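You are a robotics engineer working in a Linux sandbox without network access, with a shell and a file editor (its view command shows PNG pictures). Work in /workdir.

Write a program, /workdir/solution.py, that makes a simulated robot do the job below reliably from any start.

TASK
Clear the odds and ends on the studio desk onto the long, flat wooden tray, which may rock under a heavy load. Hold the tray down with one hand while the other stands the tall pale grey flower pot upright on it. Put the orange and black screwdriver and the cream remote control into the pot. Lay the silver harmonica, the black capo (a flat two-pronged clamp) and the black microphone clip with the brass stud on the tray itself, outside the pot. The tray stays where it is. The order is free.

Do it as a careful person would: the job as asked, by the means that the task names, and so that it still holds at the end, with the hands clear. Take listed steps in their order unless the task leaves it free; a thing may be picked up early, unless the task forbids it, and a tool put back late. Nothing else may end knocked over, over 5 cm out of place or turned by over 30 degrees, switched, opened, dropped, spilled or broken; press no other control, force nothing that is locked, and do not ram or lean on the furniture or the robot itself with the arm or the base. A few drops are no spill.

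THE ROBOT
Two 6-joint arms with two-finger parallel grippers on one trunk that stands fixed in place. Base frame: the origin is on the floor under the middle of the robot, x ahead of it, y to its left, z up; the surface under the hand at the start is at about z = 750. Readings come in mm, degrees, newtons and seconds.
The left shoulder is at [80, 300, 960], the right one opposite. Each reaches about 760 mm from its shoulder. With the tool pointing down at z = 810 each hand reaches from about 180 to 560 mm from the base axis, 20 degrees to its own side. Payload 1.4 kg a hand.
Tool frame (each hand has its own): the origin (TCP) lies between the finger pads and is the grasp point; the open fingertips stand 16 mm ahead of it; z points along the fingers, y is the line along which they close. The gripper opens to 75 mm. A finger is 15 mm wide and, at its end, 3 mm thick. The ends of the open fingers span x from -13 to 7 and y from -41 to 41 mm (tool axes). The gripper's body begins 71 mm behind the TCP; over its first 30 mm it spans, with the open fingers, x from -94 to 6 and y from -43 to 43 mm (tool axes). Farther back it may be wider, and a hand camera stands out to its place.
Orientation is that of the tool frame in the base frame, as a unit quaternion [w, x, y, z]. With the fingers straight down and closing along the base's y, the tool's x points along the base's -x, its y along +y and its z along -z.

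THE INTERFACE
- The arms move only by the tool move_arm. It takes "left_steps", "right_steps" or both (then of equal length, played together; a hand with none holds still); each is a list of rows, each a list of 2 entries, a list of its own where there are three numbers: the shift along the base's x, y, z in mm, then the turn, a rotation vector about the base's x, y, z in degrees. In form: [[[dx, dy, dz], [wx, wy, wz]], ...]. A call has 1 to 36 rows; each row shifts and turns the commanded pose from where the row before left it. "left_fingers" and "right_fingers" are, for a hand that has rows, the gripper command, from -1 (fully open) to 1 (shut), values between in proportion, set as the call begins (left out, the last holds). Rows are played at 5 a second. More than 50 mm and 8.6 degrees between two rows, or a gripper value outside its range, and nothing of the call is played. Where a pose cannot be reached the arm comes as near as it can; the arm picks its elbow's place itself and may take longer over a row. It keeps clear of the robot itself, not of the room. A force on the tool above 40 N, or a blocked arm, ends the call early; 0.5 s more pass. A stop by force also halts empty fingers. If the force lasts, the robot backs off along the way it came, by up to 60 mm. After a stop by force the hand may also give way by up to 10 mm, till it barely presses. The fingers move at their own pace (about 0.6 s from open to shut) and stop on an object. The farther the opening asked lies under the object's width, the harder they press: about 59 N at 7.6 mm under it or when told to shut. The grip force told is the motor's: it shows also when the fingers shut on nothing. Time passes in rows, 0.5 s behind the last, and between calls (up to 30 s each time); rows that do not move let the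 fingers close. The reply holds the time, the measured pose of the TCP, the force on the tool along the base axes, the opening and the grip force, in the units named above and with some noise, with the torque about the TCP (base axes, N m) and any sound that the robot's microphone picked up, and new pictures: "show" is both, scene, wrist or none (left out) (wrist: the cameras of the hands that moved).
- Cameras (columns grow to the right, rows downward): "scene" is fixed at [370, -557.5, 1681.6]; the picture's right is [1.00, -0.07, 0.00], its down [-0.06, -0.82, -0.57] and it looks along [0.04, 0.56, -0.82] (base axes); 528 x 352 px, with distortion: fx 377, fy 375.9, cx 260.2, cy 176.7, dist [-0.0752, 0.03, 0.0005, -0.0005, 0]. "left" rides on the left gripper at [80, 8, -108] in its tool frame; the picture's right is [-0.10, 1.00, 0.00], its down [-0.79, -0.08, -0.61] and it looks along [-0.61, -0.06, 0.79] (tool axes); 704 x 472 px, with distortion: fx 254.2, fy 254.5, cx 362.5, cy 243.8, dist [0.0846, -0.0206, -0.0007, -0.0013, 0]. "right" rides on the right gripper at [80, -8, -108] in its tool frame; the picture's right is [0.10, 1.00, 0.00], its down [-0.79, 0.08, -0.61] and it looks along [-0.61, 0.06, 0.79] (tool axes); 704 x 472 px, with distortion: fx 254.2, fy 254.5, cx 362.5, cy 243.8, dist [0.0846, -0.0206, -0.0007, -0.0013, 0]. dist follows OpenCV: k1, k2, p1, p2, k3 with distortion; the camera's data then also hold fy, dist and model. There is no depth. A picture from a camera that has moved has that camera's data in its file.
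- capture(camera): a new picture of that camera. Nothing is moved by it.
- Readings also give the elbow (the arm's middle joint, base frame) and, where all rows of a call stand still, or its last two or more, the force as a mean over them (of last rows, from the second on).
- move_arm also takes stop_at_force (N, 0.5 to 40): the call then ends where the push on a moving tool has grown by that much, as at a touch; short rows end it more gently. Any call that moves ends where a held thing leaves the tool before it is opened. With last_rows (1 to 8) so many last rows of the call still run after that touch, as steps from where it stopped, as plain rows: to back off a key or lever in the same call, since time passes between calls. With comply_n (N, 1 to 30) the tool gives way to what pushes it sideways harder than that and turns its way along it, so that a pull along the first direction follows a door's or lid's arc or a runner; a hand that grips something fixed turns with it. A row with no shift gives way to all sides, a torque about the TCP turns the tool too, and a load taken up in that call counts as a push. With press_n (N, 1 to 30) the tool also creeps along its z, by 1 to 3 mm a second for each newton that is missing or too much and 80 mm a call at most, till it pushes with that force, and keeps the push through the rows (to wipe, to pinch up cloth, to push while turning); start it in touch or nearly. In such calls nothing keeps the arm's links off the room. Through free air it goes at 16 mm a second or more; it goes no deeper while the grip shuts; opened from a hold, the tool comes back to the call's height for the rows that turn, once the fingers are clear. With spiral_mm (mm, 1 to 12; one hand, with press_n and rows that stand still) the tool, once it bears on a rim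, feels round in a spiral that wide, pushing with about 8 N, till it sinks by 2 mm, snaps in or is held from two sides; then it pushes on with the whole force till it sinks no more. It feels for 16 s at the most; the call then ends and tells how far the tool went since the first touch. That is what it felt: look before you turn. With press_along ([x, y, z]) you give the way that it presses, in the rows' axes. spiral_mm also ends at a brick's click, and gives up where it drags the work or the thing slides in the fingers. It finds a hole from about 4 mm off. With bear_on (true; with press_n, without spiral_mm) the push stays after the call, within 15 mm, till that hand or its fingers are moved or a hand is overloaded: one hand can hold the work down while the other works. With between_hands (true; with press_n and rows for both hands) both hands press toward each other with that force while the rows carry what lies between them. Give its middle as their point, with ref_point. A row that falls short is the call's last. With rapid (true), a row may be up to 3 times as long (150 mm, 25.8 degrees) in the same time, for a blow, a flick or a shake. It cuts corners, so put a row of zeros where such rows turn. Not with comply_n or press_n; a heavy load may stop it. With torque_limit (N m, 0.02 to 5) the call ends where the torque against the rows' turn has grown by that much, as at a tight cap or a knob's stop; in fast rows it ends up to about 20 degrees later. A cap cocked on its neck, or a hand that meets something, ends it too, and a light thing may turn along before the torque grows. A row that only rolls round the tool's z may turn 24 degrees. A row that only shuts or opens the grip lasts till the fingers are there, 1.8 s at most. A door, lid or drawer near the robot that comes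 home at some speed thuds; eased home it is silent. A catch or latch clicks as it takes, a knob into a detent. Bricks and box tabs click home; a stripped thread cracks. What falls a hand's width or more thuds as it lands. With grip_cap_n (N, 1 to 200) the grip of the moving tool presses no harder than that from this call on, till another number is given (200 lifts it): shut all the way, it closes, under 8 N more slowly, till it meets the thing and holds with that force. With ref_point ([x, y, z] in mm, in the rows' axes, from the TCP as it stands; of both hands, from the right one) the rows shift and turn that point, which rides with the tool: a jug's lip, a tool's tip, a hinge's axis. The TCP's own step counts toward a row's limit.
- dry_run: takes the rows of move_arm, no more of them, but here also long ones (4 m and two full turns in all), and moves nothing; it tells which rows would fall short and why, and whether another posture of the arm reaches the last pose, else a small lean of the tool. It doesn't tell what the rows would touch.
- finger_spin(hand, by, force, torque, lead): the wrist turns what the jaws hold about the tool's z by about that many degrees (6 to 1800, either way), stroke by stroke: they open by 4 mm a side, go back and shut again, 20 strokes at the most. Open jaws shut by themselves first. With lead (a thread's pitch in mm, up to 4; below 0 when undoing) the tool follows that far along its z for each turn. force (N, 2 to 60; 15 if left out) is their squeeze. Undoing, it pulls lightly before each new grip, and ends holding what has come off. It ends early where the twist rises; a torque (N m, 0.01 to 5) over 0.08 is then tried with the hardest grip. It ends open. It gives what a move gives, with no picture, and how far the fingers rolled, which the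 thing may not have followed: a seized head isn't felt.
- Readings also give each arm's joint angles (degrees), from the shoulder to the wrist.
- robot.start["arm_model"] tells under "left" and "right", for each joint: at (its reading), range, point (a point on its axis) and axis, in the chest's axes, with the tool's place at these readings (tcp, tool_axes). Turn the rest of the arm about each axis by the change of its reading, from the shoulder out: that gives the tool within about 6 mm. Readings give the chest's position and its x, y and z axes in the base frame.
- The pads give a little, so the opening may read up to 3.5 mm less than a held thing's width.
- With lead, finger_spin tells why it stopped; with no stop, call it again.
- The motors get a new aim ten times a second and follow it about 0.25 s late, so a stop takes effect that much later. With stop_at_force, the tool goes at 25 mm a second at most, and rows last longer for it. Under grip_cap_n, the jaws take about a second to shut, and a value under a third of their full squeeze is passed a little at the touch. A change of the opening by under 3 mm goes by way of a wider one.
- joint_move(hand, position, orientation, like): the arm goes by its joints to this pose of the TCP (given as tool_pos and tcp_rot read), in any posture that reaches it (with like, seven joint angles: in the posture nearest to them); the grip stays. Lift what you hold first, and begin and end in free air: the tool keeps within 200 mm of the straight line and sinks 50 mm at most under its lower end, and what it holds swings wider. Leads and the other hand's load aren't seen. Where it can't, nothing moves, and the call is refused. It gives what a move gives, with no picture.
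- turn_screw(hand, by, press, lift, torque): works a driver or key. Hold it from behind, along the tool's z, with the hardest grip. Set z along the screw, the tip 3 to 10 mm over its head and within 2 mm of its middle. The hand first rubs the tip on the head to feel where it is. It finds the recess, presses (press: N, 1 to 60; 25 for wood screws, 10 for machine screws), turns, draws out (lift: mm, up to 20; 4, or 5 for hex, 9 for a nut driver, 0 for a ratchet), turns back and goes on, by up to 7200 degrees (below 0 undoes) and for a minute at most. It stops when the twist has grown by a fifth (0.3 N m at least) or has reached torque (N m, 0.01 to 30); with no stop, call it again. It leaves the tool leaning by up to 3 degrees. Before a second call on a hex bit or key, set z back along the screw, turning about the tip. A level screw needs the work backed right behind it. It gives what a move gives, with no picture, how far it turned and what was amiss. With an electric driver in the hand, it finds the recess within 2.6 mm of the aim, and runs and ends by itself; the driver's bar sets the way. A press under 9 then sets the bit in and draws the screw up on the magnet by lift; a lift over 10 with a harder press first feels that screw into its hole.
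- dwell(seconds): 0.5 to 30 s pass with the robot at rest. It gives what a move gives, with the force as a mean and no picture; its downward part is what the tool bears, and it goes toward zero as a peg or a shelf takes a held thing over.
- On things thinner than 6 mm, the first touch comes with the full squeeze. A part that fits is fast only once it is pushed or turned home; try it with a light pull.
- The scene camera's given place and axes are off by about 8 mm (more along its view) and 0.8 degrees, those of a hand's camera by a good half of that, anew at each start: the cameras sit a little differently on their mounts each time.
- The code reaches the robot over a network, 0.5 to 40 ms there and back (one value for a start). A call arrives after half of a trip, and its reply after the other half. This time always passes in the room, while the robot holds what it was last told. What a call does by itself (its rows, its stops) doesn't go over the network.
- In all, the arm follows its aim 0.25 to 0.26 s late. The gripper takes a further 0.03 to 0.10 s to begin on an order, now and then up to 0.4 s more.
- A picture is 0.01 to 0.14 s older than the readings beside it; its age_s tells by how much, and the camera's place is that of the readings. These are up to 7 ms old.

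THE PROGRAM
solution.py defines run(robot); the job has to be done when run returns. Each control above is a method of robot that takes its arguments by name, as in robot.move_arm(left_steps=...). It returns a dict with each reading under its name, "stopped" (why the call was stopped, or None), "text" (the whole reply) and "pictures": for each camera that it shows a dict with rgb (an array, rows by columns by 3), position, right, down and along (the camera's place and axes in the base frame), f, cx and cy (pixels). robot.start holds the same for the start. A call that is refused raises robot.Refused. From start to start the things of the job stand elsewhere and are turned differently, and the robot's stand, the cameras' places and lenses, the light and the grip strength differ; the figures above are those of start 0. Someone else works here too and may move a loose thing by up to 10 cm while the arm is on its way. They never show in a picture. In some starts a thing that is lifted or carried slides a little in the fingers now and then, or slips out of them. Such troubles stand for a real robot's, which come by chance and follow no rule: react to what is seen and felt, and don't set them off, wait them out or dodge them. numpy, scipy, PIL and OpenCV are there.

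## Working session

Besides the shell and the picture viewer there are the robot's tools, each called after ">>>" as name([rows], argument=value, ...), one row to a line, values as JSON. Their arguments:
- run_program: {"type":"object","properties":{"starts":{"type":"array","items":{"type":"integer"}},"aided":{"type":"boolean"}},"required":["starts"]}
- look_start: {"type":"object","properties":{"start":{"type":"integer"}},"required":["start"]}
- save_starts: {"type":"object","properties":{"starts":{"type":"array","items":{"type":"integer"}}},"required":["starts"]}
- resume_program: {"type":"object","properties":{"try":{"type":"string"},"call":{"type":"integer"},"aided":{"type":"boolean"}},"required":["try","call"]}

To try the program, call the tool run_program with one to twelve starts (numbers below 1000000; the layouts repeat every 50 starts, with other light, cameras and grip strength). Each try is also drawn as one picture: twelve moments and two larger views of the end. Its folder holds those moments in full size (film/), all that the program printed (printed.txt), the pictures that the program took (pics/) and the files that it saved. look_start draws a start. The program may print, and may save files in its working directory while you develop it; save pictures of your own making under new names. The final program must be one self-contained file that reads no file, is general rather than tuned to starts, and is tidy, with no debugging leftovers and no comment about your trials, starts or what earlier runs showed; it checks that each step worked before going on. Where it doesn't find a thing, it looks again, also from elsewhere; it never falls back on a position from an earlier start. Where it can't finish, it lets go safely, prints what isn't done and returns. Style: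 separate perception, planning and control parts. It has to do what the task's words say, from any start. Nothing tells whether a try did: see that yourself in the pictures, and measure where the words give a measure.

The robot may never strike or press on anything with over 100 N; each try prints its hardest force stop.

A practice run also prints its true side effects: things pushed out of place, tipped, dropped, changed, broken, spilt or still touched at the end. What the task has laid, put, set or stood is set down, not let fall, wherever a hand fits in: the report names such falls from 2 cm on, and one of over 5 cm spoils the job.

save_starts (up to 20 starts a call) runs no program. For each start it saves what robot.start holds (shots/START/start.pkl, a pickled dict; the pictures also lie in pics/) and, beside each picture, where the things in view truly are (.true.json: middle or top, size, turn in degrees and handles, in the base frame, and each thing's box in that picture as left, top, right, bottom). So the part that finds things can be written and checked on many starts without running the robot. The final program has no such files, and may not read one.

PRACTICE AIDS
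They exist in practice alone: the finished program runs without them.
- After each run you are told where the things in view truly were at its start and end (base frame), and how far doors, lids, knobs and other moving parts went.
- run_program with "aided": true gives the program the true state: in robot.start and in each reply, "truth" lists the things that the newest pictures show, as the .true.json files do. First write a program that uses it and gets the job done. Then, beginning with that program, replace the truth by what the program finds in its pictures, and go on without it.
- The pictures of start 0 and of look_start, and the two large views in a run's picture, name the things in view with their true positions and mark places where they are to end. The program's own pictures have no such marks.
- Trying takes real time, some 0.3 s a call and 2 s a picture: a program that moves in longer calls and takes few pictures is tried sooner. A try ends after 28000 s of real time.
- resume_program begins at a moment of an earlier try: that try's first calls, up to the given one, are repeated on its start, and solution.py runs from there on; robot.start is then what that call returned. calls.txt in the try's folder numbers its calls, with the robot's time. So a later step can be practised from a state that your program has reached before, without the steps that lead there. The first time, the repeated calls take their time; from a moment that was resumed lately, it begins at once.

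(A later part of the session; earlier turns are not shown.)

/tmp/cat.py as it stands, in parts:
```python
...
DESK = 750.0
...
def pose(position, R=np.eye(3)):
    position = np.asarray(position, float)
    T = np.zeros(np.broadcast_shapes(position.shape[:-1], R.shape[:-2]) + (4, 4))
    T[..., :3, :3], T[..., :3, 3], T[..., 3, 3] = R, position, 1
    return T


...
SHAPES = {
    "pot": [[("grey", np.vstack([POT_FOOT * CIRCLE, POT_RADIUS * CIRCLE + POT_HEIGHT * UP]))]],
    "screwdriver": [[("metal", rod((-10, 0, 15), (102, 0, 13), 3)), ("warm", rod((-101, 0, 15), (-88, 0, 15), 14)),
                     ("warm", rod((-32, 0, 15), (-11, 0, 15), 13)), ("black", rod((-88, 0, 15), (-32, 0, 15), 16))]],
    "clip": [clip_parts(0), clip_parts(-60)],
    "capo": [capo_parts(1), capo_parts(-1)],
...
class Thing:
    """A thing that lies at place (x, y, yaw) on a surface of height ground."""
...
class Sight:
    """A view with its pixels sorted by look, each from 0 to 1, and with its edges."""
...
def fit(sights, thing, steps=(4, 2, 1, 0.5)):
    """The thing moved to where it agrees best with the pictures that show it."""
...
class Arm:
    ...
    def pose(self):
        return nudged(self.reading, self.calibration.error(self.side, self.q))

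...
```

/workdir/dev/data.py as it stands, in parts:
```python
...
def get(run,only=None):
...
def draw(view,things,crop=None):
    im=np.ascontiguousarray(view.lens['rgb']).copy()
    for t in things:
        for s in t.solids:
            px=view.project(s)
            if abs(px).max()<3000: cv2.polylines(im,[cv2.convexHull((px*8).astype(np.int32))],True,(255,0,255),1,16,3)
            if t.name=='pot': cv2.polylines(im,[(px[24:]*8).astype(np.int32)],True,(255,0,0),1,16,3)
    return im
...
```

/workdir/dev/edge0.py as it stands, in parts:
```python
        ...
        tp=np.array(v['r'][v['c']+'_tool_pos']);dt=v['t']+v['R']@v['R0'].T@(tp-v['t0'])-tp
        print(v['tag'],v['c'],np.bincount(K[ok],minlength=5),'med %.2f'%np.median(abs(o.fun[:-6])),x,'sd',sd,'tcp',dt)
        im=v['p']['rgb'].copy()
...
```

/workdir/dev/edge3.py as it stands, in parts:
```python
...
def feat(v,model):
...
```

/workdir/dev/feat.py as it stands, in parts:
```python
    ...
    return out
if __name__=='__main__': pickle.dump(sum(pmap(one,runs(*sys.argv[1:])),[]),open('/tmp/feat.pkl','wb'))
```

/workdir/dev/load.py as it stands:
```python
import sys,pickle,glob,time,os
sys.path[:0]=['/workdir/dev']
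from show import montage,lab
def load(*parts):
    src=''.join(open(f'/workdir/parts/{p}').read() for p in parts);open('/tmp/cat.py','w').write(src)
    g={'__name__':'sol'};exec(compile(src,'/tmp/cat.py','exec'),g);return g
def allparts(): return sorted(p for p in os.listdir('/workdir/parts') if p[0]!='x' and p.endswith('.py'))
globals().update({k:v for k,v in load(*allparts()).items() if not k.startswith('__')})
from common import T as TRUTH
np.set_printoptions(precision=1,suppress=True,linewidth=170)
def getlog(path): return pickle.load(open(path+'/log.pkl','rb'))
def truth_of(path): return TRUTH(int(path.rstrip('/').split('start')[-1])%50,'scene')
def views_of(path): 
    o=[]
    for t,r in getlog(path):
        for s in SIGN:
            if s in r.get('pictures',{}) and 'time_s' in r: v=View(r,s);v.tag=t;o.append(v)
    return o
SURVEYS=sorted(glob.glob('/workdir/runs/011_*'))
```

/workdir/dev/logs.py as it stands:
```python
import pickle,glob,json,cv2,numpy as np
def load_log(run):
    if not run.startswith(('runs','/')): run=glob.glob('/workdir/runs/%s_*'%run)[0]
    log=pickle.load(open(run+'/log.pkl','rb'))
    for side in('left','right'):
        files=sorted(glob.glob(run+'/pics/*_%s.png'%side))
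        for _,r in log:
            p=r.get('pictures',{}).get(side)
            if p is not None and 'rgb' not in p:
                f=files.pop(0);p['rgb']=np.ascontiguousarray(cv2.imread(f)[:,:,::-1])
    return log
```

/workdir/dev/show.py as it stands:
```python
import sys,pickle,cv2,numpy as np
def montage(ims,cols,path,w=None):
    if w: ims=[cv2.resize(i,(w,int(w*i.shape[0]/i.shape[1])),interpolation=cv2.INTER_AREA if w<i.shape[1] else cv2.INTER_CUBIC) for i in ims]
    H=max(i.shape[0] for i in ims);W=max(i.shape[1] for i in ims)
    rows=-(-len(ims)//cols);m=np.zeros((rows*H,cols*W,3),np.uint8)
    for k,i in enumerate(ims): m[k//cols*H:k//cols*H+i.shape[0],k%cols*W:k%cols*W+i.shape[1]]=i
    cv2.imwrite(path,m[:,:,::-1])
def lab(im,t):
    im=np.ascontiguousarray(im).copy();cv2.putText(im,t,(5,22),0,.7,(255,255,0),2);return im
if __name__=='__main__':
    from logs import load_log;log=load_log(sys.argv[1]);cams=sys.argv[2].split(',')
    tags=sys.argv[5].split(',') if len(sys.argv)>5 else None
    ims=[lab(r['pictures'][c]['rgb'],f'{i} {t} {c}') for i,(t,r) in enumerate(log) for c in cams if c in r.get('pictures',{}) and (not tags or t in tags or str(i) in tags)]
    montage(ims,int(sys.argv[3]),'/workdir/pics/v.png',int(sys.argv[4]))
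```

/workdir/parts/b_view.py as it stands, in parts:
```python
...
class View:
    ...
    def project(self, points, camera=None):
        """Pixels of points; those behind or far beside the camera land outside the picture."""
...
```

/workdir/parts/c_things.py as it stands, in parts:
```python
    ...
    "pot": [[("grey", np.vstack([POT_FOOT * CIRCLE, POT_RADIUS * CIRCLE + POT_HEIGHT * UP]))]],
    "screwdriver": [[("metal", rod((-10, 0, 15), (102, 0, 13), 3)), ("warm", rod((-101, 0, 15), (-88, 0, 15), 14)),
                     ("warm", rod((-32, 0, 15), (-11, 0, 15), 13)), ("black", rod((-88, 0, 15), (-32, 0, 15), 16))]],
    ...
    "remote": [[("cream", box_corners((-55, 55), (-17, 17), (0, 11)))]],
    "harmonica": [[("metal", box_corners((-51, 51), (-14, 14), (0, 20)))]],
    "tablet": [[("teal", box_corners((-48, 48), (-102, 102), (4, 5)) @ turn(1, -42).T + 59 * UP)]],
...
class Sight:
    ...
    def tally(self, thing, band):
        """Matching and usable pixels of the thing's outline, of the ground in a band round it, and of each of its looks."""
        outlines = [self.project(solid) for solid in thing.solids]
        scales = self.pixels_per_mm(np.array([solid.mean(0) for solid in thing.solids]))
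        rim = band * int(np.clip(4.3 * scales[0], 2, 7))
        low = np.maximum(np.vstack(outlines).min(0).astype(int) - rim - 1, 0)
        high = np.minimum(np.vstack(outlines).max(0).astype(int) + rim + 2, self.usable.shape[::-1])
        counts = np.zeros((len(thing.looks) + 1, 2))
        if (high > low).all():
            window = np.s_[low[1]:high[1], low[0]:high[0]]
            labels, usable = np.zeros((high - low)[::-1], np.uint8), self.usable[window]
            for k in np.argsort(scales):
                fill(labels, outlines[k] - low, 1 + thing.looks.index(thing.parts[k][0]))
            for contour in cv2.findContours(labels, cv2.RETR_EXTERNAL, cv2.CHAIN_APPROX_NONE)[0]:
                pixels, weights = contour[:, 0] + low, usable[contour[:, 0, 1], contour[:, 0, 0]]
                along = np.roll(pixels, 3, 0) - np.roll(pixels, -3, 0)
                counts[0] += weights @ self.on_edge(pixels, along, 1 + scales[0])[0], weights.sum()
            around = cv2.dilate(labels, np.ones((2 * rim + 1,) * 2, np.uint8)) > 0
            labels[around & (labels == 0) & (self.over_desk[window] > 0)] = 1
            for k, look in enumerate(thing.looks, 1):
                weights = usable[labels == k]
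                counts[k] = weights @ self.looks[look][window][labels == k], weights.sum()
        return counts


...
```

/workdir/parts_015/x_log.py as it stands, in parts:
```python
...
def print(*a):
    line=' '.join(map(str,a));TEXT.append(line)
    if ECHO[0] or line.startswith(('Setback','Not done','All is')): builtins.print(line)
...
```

View /workdir/pics/v.png

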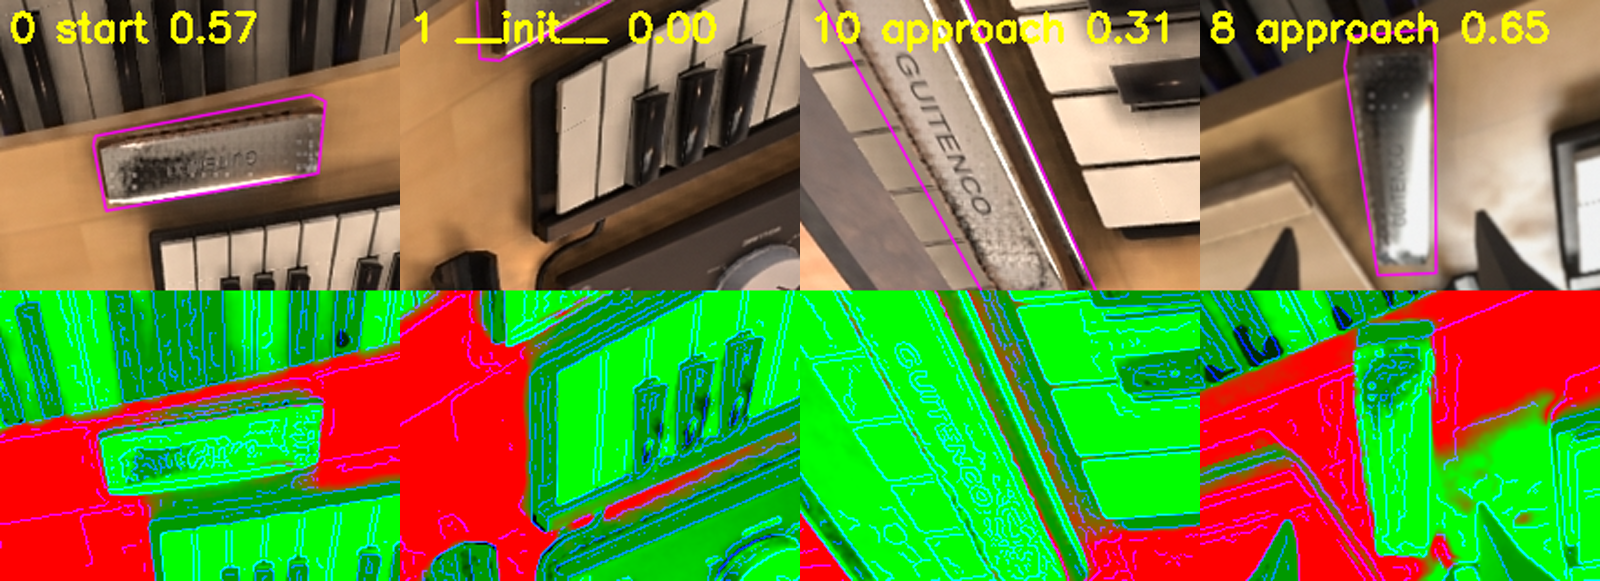

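```bash
cd /workdir && sed -i 's/1 + scales\[0\])\[0\], weights.sum()/1 + scales[0]), weights.sum()/' parts/c_things.py && cd dev && cat > fshow.py <<'E'
import pickle,numpy as np,sys
from show import *
R=pickle.load(open('/tmp/feat.pkl','rb'));np.set_printoptions(precision=2,suppress=True,linewidth=160)
ims=[]
for n in ['screwdriver','clip','capo','remote','harmonica']:
    for sv in(1,0):
        P=sorted((r for r in R if r['name']==n and r['true'] and (r['kind']=='survey')==sv and r['d']<330+sv*500),key=lambda r:r['q']);N=sorted((r for r in R if r['name']==n and not r['true'] and (r['kind']=='survey')==sv),key=lambda r:-r['q'])
        print(n,'survey' if sv else 'single',len(P),'true',np.array([r['q'] for r in P[:6]]),'med %.2f'%P[len(P)//2]['q'],'false',np.array([r['q'] for r in N[:6]]),'err',np.sort([r['err'] for r in P])[-3:].round())
        for r in P[:3]+N[:3]:
            im=r['im'].copy();cv2.putText(im,'%s %s'%(r['run'][1:],str(r['kind'])[:3]),(2,12),0,.42,(0,255,0) if r['true'] else (255,60,60),1);cv2.putText(im,' '.join('%d'%(100*x) for x in np.exp(np.r_[r['f1'],r['f4'][1]])),(2,130),0,.42,(255,255,0),1);ims.append(im)
montage(ims,12,'/workdir/pics/v.png')
E
export OMP_NUM_THREADS=1 OPENBLAS_NUM_THREADS=1; time python feat.py 2>&1 | tail -5 && python fshow.py
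```

```text
screwdriver survey 17 true [0.57 0.58 0.62 0.62 0.65 0.66] med 0.68 false [0.39 0.35 0.28 0.25 0.25 0.19] err [5. 5. 6.]
screwdriver single 12 true [0.58 0.59 0.61 0.65 0.68 0.68] med 0.69 false [0.44 0.41 0.41 0.4  0.4  0.4 ] err [6. 9. 9.]
clip survey 17 true [0.65 0.65 0.66 0.66 0.67 0.69] med 0.74 false [0.5  0.49 0.47 0.45 0.45 0.44] err [2. 4. 4.]
clip single 17 true [0.43 0.62 0.73 0.74 0.78 0.84] med 0.84 false [0.75 0.75 0.72 0.69 0.69 0.58] err [ 8.  9. 14.]
capo survey 17 true [0.63 0.63 0.76 0.76 0.78 0.79] med 0.81 false [0.53 0.53 0.51 0.51 0.5  0.5 ] err [2. 2. 3.]
capo single 5 true [0.8  0.8  0.8  0.87 0.88] med 0.80 false [0.79 0.69 0.67 0.65 0.63 0.57] err [ 2.  3. 16.]
remote survey 17 true [0.78 0.79 0.79 0.79 0.79 0.8 ] med 0.83 false [0.42 0.38 0.36 0.36 0.35 0.35] err [2. 2. 3.]
remote single 1 true [0.91] med 0.91 false [0.71 0.64 0.58 0.54 0.52 0.52] err [2.]
harmonica survey 17 true [0.62 0.63 0.66 0.66 0.68 0.68] med 0.70 false [0.48 0.47 0.47 0.47 0.47 0.47] err [   3.    3. 1003.]
harmonica single 20 true [0.62 0.69 0.7  0.7  0.7  0.7 ] med 0.72 false [0.65 0.57 0.57 0.56 0.56 0.56] err [ 8.  9. 10.]
real	4m49.207s
user	9m0.860s
sys	0m8.972s
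```

View /workdir/pics/v.png

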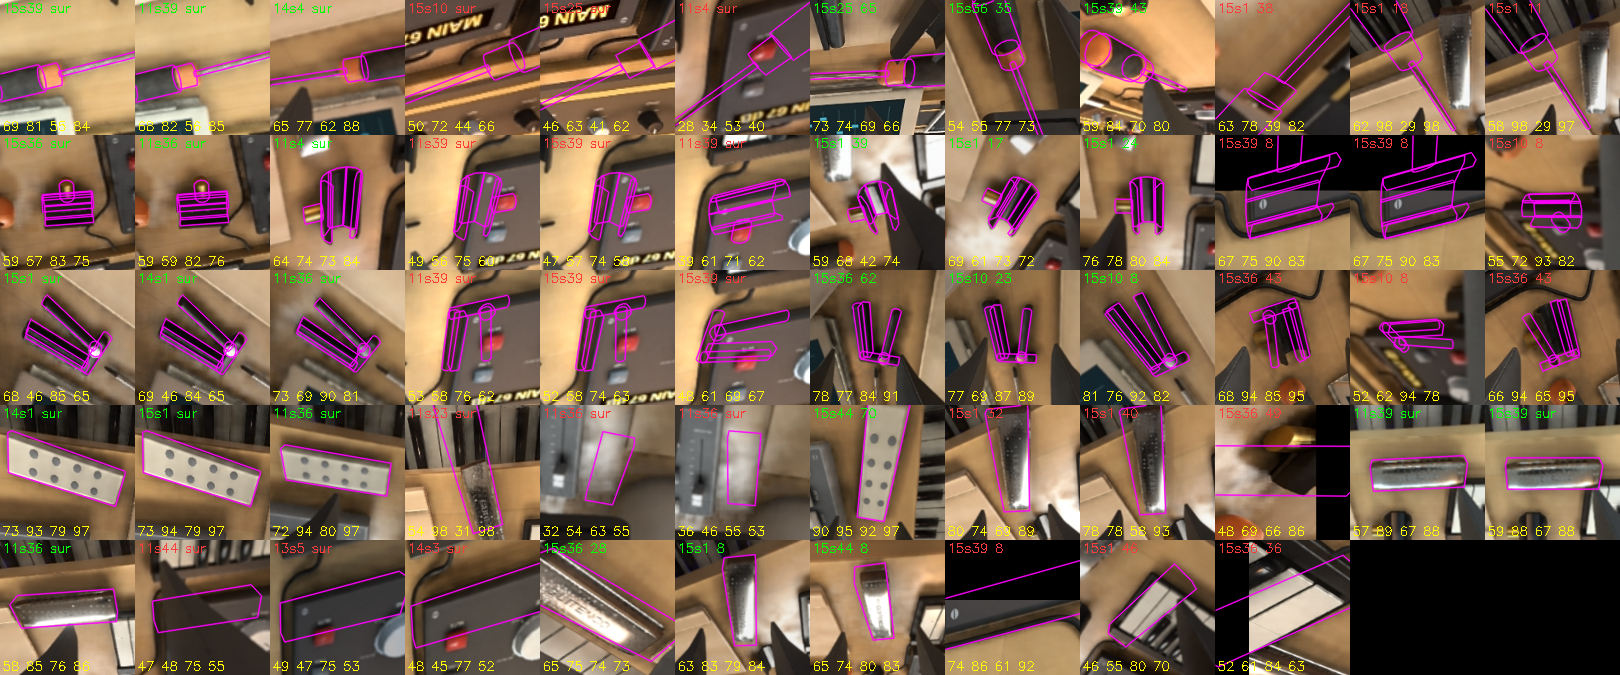

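```bash
cd /workdir/dev && export OMP_NUM_THREADS=1 OPENBLAS_NUM_THREADS=1 && python - <<'E'
from data import *
log=getlog('/workdir/runs/015_start36')
np.set_printoptions(precision=2)
for i in (8,9,10,15,16,17,22,23,24,29,30,31): r=log[i][1];print(i,r['left_tool_pos'],r['left_ft_force'],r['left_wrist_torque'],r['left_joint angles'])
C,V=get('015_start36',lambda k,i,t:i in(8,15,14,21))
clip=Thing('clip',SHAPES['clip'][0],[657,211,257],DESK);ims=[]
for v in V:
    im=draw(v,[]);ims.append(lab(im,str(v.index)))
f=sorted(glob.glob('/workdir/runs/015_start36/film/*'));print(f)
montage(ims,2,'/workdir/pics/v.png',640)
E
```

```text
8 [653.0, 213.1, 825.7] [0.3, -0.5, 0.9] [-0.03, 0.04, 0.03] [14.1, 68.7, 0.0, 37.1, 57.2, 96.0, -103.0]
9 [644.0, 214.5, 777.1] [-2.2, 2.0, 0.5] [-0.05, 0.02, -0.05] [14.6, 71.3, 0.0, 42.7, 50.5, 97.3, -98.2]
10 [645.8, 215.3, 773.6] [-8.7, 2.2, 6.0] [0.03, 0.25, 0.01] [15.0, 71.2, 0.0, 44.3, 48.2, 99.2, -98.2]
15 [638.2, 221.6, 825.2] [-7.9, 1.9, 0.8] [-0.02, 0.0, 0.01] [15.1, 67.8, 0.0, 39.3, 56.3, 101.0, -86.1]
16 [643.2, 217.3, 776.6] [-3.7, 1.0, 2.6] [0.01, 0.09, -0.03] [15.4, 70.7, 0.0, 45.0, 46.5, 100.9, -87.5]
17 [643.4, 218.8, 776.1] [2.4, -1.6, 8.1] [-0.02, 0.4, 0.07] [15.4, 70.4, 0.0, 46.1, 45.4, 101.7, -87.5]
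22 [641.5, 216.5, 826.8] [2.9, -1.3, 0.9] [-0.02, 0.01, 0.03] [17.1, 68.0, 0.0, 40.6, 53.5, 107.2, -85.9]
23 [644.2, 214.9, 778.1] [6.4, -2.2, 1.0] [0.01, 0.07, -0.01] [17.4, 73.6, 0.0, 40.9, 48.0, 108.0, -84.8]
24 [643.7, 214.5, 776.2] [-2.9, 0.5, 7.7] [0.05, 0.3, 0.0] [17.9, 73.5, 0.0, 42.2, 46.6, 110.0, -84.7]
29 [640.7, 217.6, 825.7] [-4.6, 1.9, -0.6] [-0.08, 0.01, 0.01] [16.3, 67.5, 0.0, 40.9, 55.7, 104.3, -95.2]
30 [644.0, 216.7, 775.2] [5.3, -2.6, 3.3] [-0.01, 0.2, 0.05] [16.3, 70.4, 0.0, 47.2, 45.3, 104.6, -96.5]
31 [643.8, 216.0, 773.7] [-6.5, -0.5, 7.0] [0.09, 0.27, 0.1] [16.7, 70.3, 0.0, 48.3, 44.1, 105.9, -96.4]
['/workdir/runs/015_start36/film/00_0s.png', '/workdir/runs/015_start36/film/01_44s.png', '/workdir/runs/015_start36/film/02_59s.png', '/workdir/runs/015_start36/film/03_95s.png', '/workdir/runs/015_start36/film/04_148s.png', '/workdir/runs/015_start36/film/05_192s.png', '/workdir/runs/015_start36/film/06_232s.png', '/workdir/runs/015_start36/film/07_277s.png', '/workdir/runs/015_start36/film/08_328s.png', '/workdir/runs/015_start36/film/09_388s.png', '/workdir/runs/015_start36/film/10_438s.png', '/workdir/runs/015_start36/film/11_492s.png']
```

View /workdir/pics/v.png

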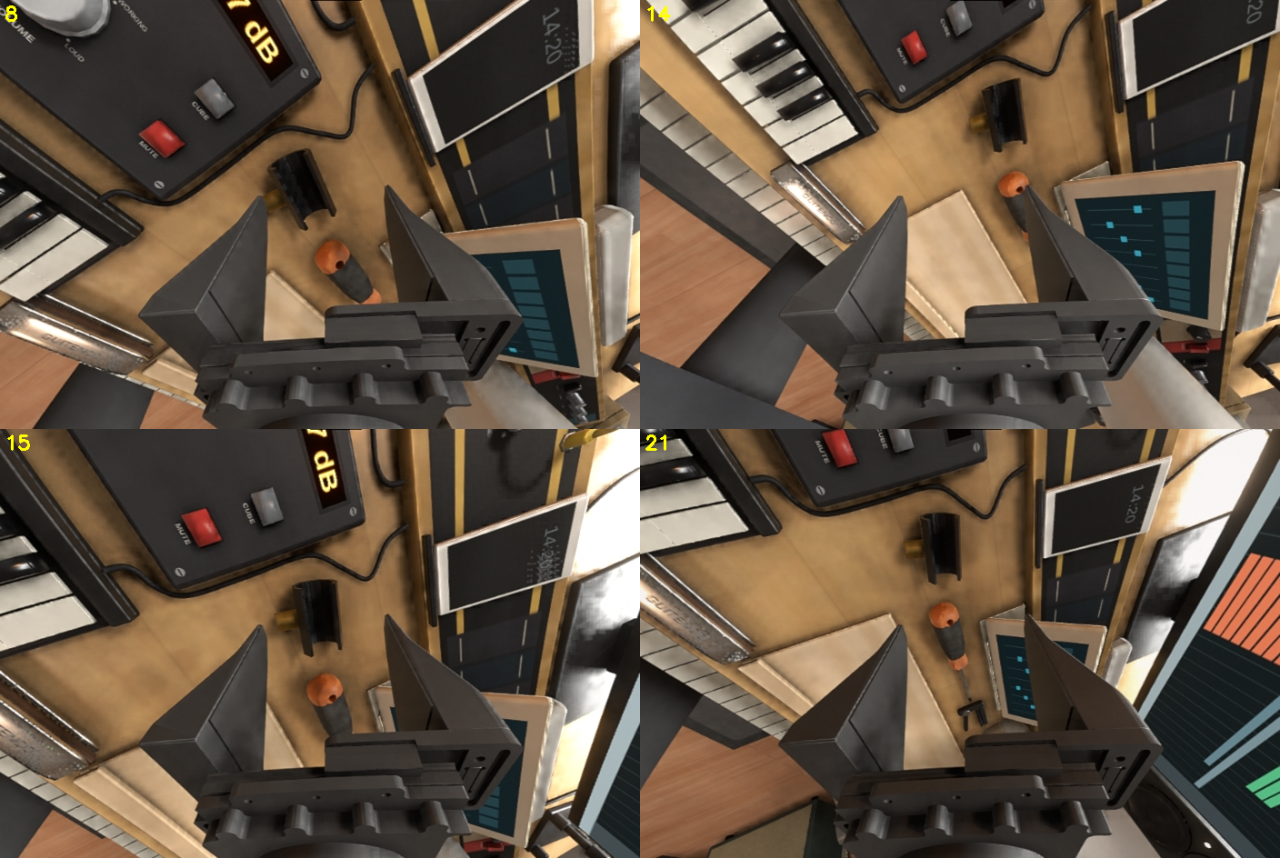

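```bash
cd /workdir/dev && export OMP_NUM_THREADS=1 OPENBLAS_NUM_THREADS=1 && python - <<'E'
from data import *
print(TRUTH(5,'scene')['capo']);print(TRUTH(5,'scene')['microphone clip'])
log=getlog('/workdir/runs/015_start44')
np.set_printoptions(precision=2)
for i in (9,10,11,12,17,18,19): r=log[i][1];print(i,r['left_tool_pos'],r['left_ft_force'],r['left_wrist_torque'],r['left_width'],r['left_grasp_force'])
ims=[]
for run,idx,pl in (('015_start25',32,[527.2,-95.5,-1.1]),('015_start25',43,[518.2,-128.7,36.8]),('015_start25',52,[527.6,-130.1,28.9]),('015_start10',23,[580.3,-42.2,-2.4])):
    C,V=get(run,lambda k,i,t:i==idx);v=V[0];S=Sight(v,C.tray,C.scene[3]);t=fit([S],Thing('capo',SHAPES['capo'][0],pl,DESK),(6,3,1.5,.7))
    m=v.project(t.pose[None,:3,3])[0];x,y=int(m[0]-55),max(0,int(m[1]-55));k=4
    c=cv2.resize(np.uint8(255*(v.lens['rgb'][y:y+110,x:x+110]/255)**.55),None,fx=k,fy=k,interpolation=cv2.INTER_CUBIC);d=c.copy()
    for s in t.solids: cv2.polylines(d,[cv2.convexHull(((v.project(s)-[x,y]+.5)*k).astype(np.int32))],True,(255,0,255),1,16)
    ims.append(np.vstack([c,d]))
montage(ims,4,'/workdir/pics/v.png')
E
grep -h -A6 "plan capo" ../runs/015_start{1,39,36,44}/debug.txt | grep "plan\|grip\|touch"; for s in 1 39 36 44; do grep -A9 "plan capo" ../runs/015_start$s/debug.txt | grep "grip\|Setb"; done
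```

```text
{'name': 'capo', 'centre': [574.0, -48.0, 756.0], 'size': [73.0, 52.0, 12.0], 'yaw': -90.0, 'tilt': 0, 'foot_top_z': [750.0, 762.0], 'box': [244, 284, 278, 306]}
{'name': 'microphone clip', 'centre': [500.0, 252.0, 765.0], 'size': [52.0, 55.0, 30.0], 'yaw': -90.0, 'tilt': 0, 'foot_top_z': [750.0, 780.0], 'box': [374, 246, 401, 273]}
9 [373.3, 314.1, 781.3] [-1.0, 0.3, 2.0] [-0.06, 0.04, -0.1] 57.9 0.1
10 [372.2, 314.0, 770.7] [-5.4, 0.6, 14.5] [0.09, 0.3, -0.03] 58.0 0.1
11 [373.7, 313.5, 772.6] [0.6, -1.0, 1.8] [0.1, 0.05, 0.04] 48.0 0.1
12 [373.7, 313.5, 772.6] [-1.7, -1.1, 1.3] [0.08, 0.07, 0.0] 48.0 0.0
17 [370.1, 312.9, 779.8] [-1.2, 1.1, 1.5] [-0.02, 0.07, -0.09] 58.0 0.1
18 [370.0, 314.3, 770.5] [-7.5, -1.0, 17.5] [0.53, 0.28, 0.14] 57.7 0.0
19 [370.9, 314.6, 770.6] [-5.9, -0.9, 16.9] [0.27, 0.18, 0.05] 27.1 55.9
plan capo -110.0 right 1.1 w9 o30 skew0 [555 -115 770 y79 l-6 t-16] 1.0s
  touch 3.5
plan capo -110.0 left 0.8 w9 o30 skew0 [605 -9 771 y77 l-12 t-24] 0.6s
  touch 4.3
plan capo -140.0 right 1.1 w43 o66 skew-12 [585 48 766 y49 l42 t0] 2.6s
plan capo -140.0 left 0.8 w43 o66 skew12 [591 64 772 y-88 l29 t8] 0.7s
  touch 1.3
plan capo -110.0 right 0.8 w9 o30 skew0 [611 -112 772 y77 l12 t-20] 0.6s
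  touch 4.6
plan capo -110.0 left 1.3 w43 o66 skew12 [572 10 769 y-79 l29 t4] 0.6s
  touch 1.1
  grip 43.3 of 43
  grip 8.1 of 9
Setback: the fingers did not shut on the capo
  grip 43.2 of 43
  grip 8.0 of 9
  grip 43.3 of 43
```

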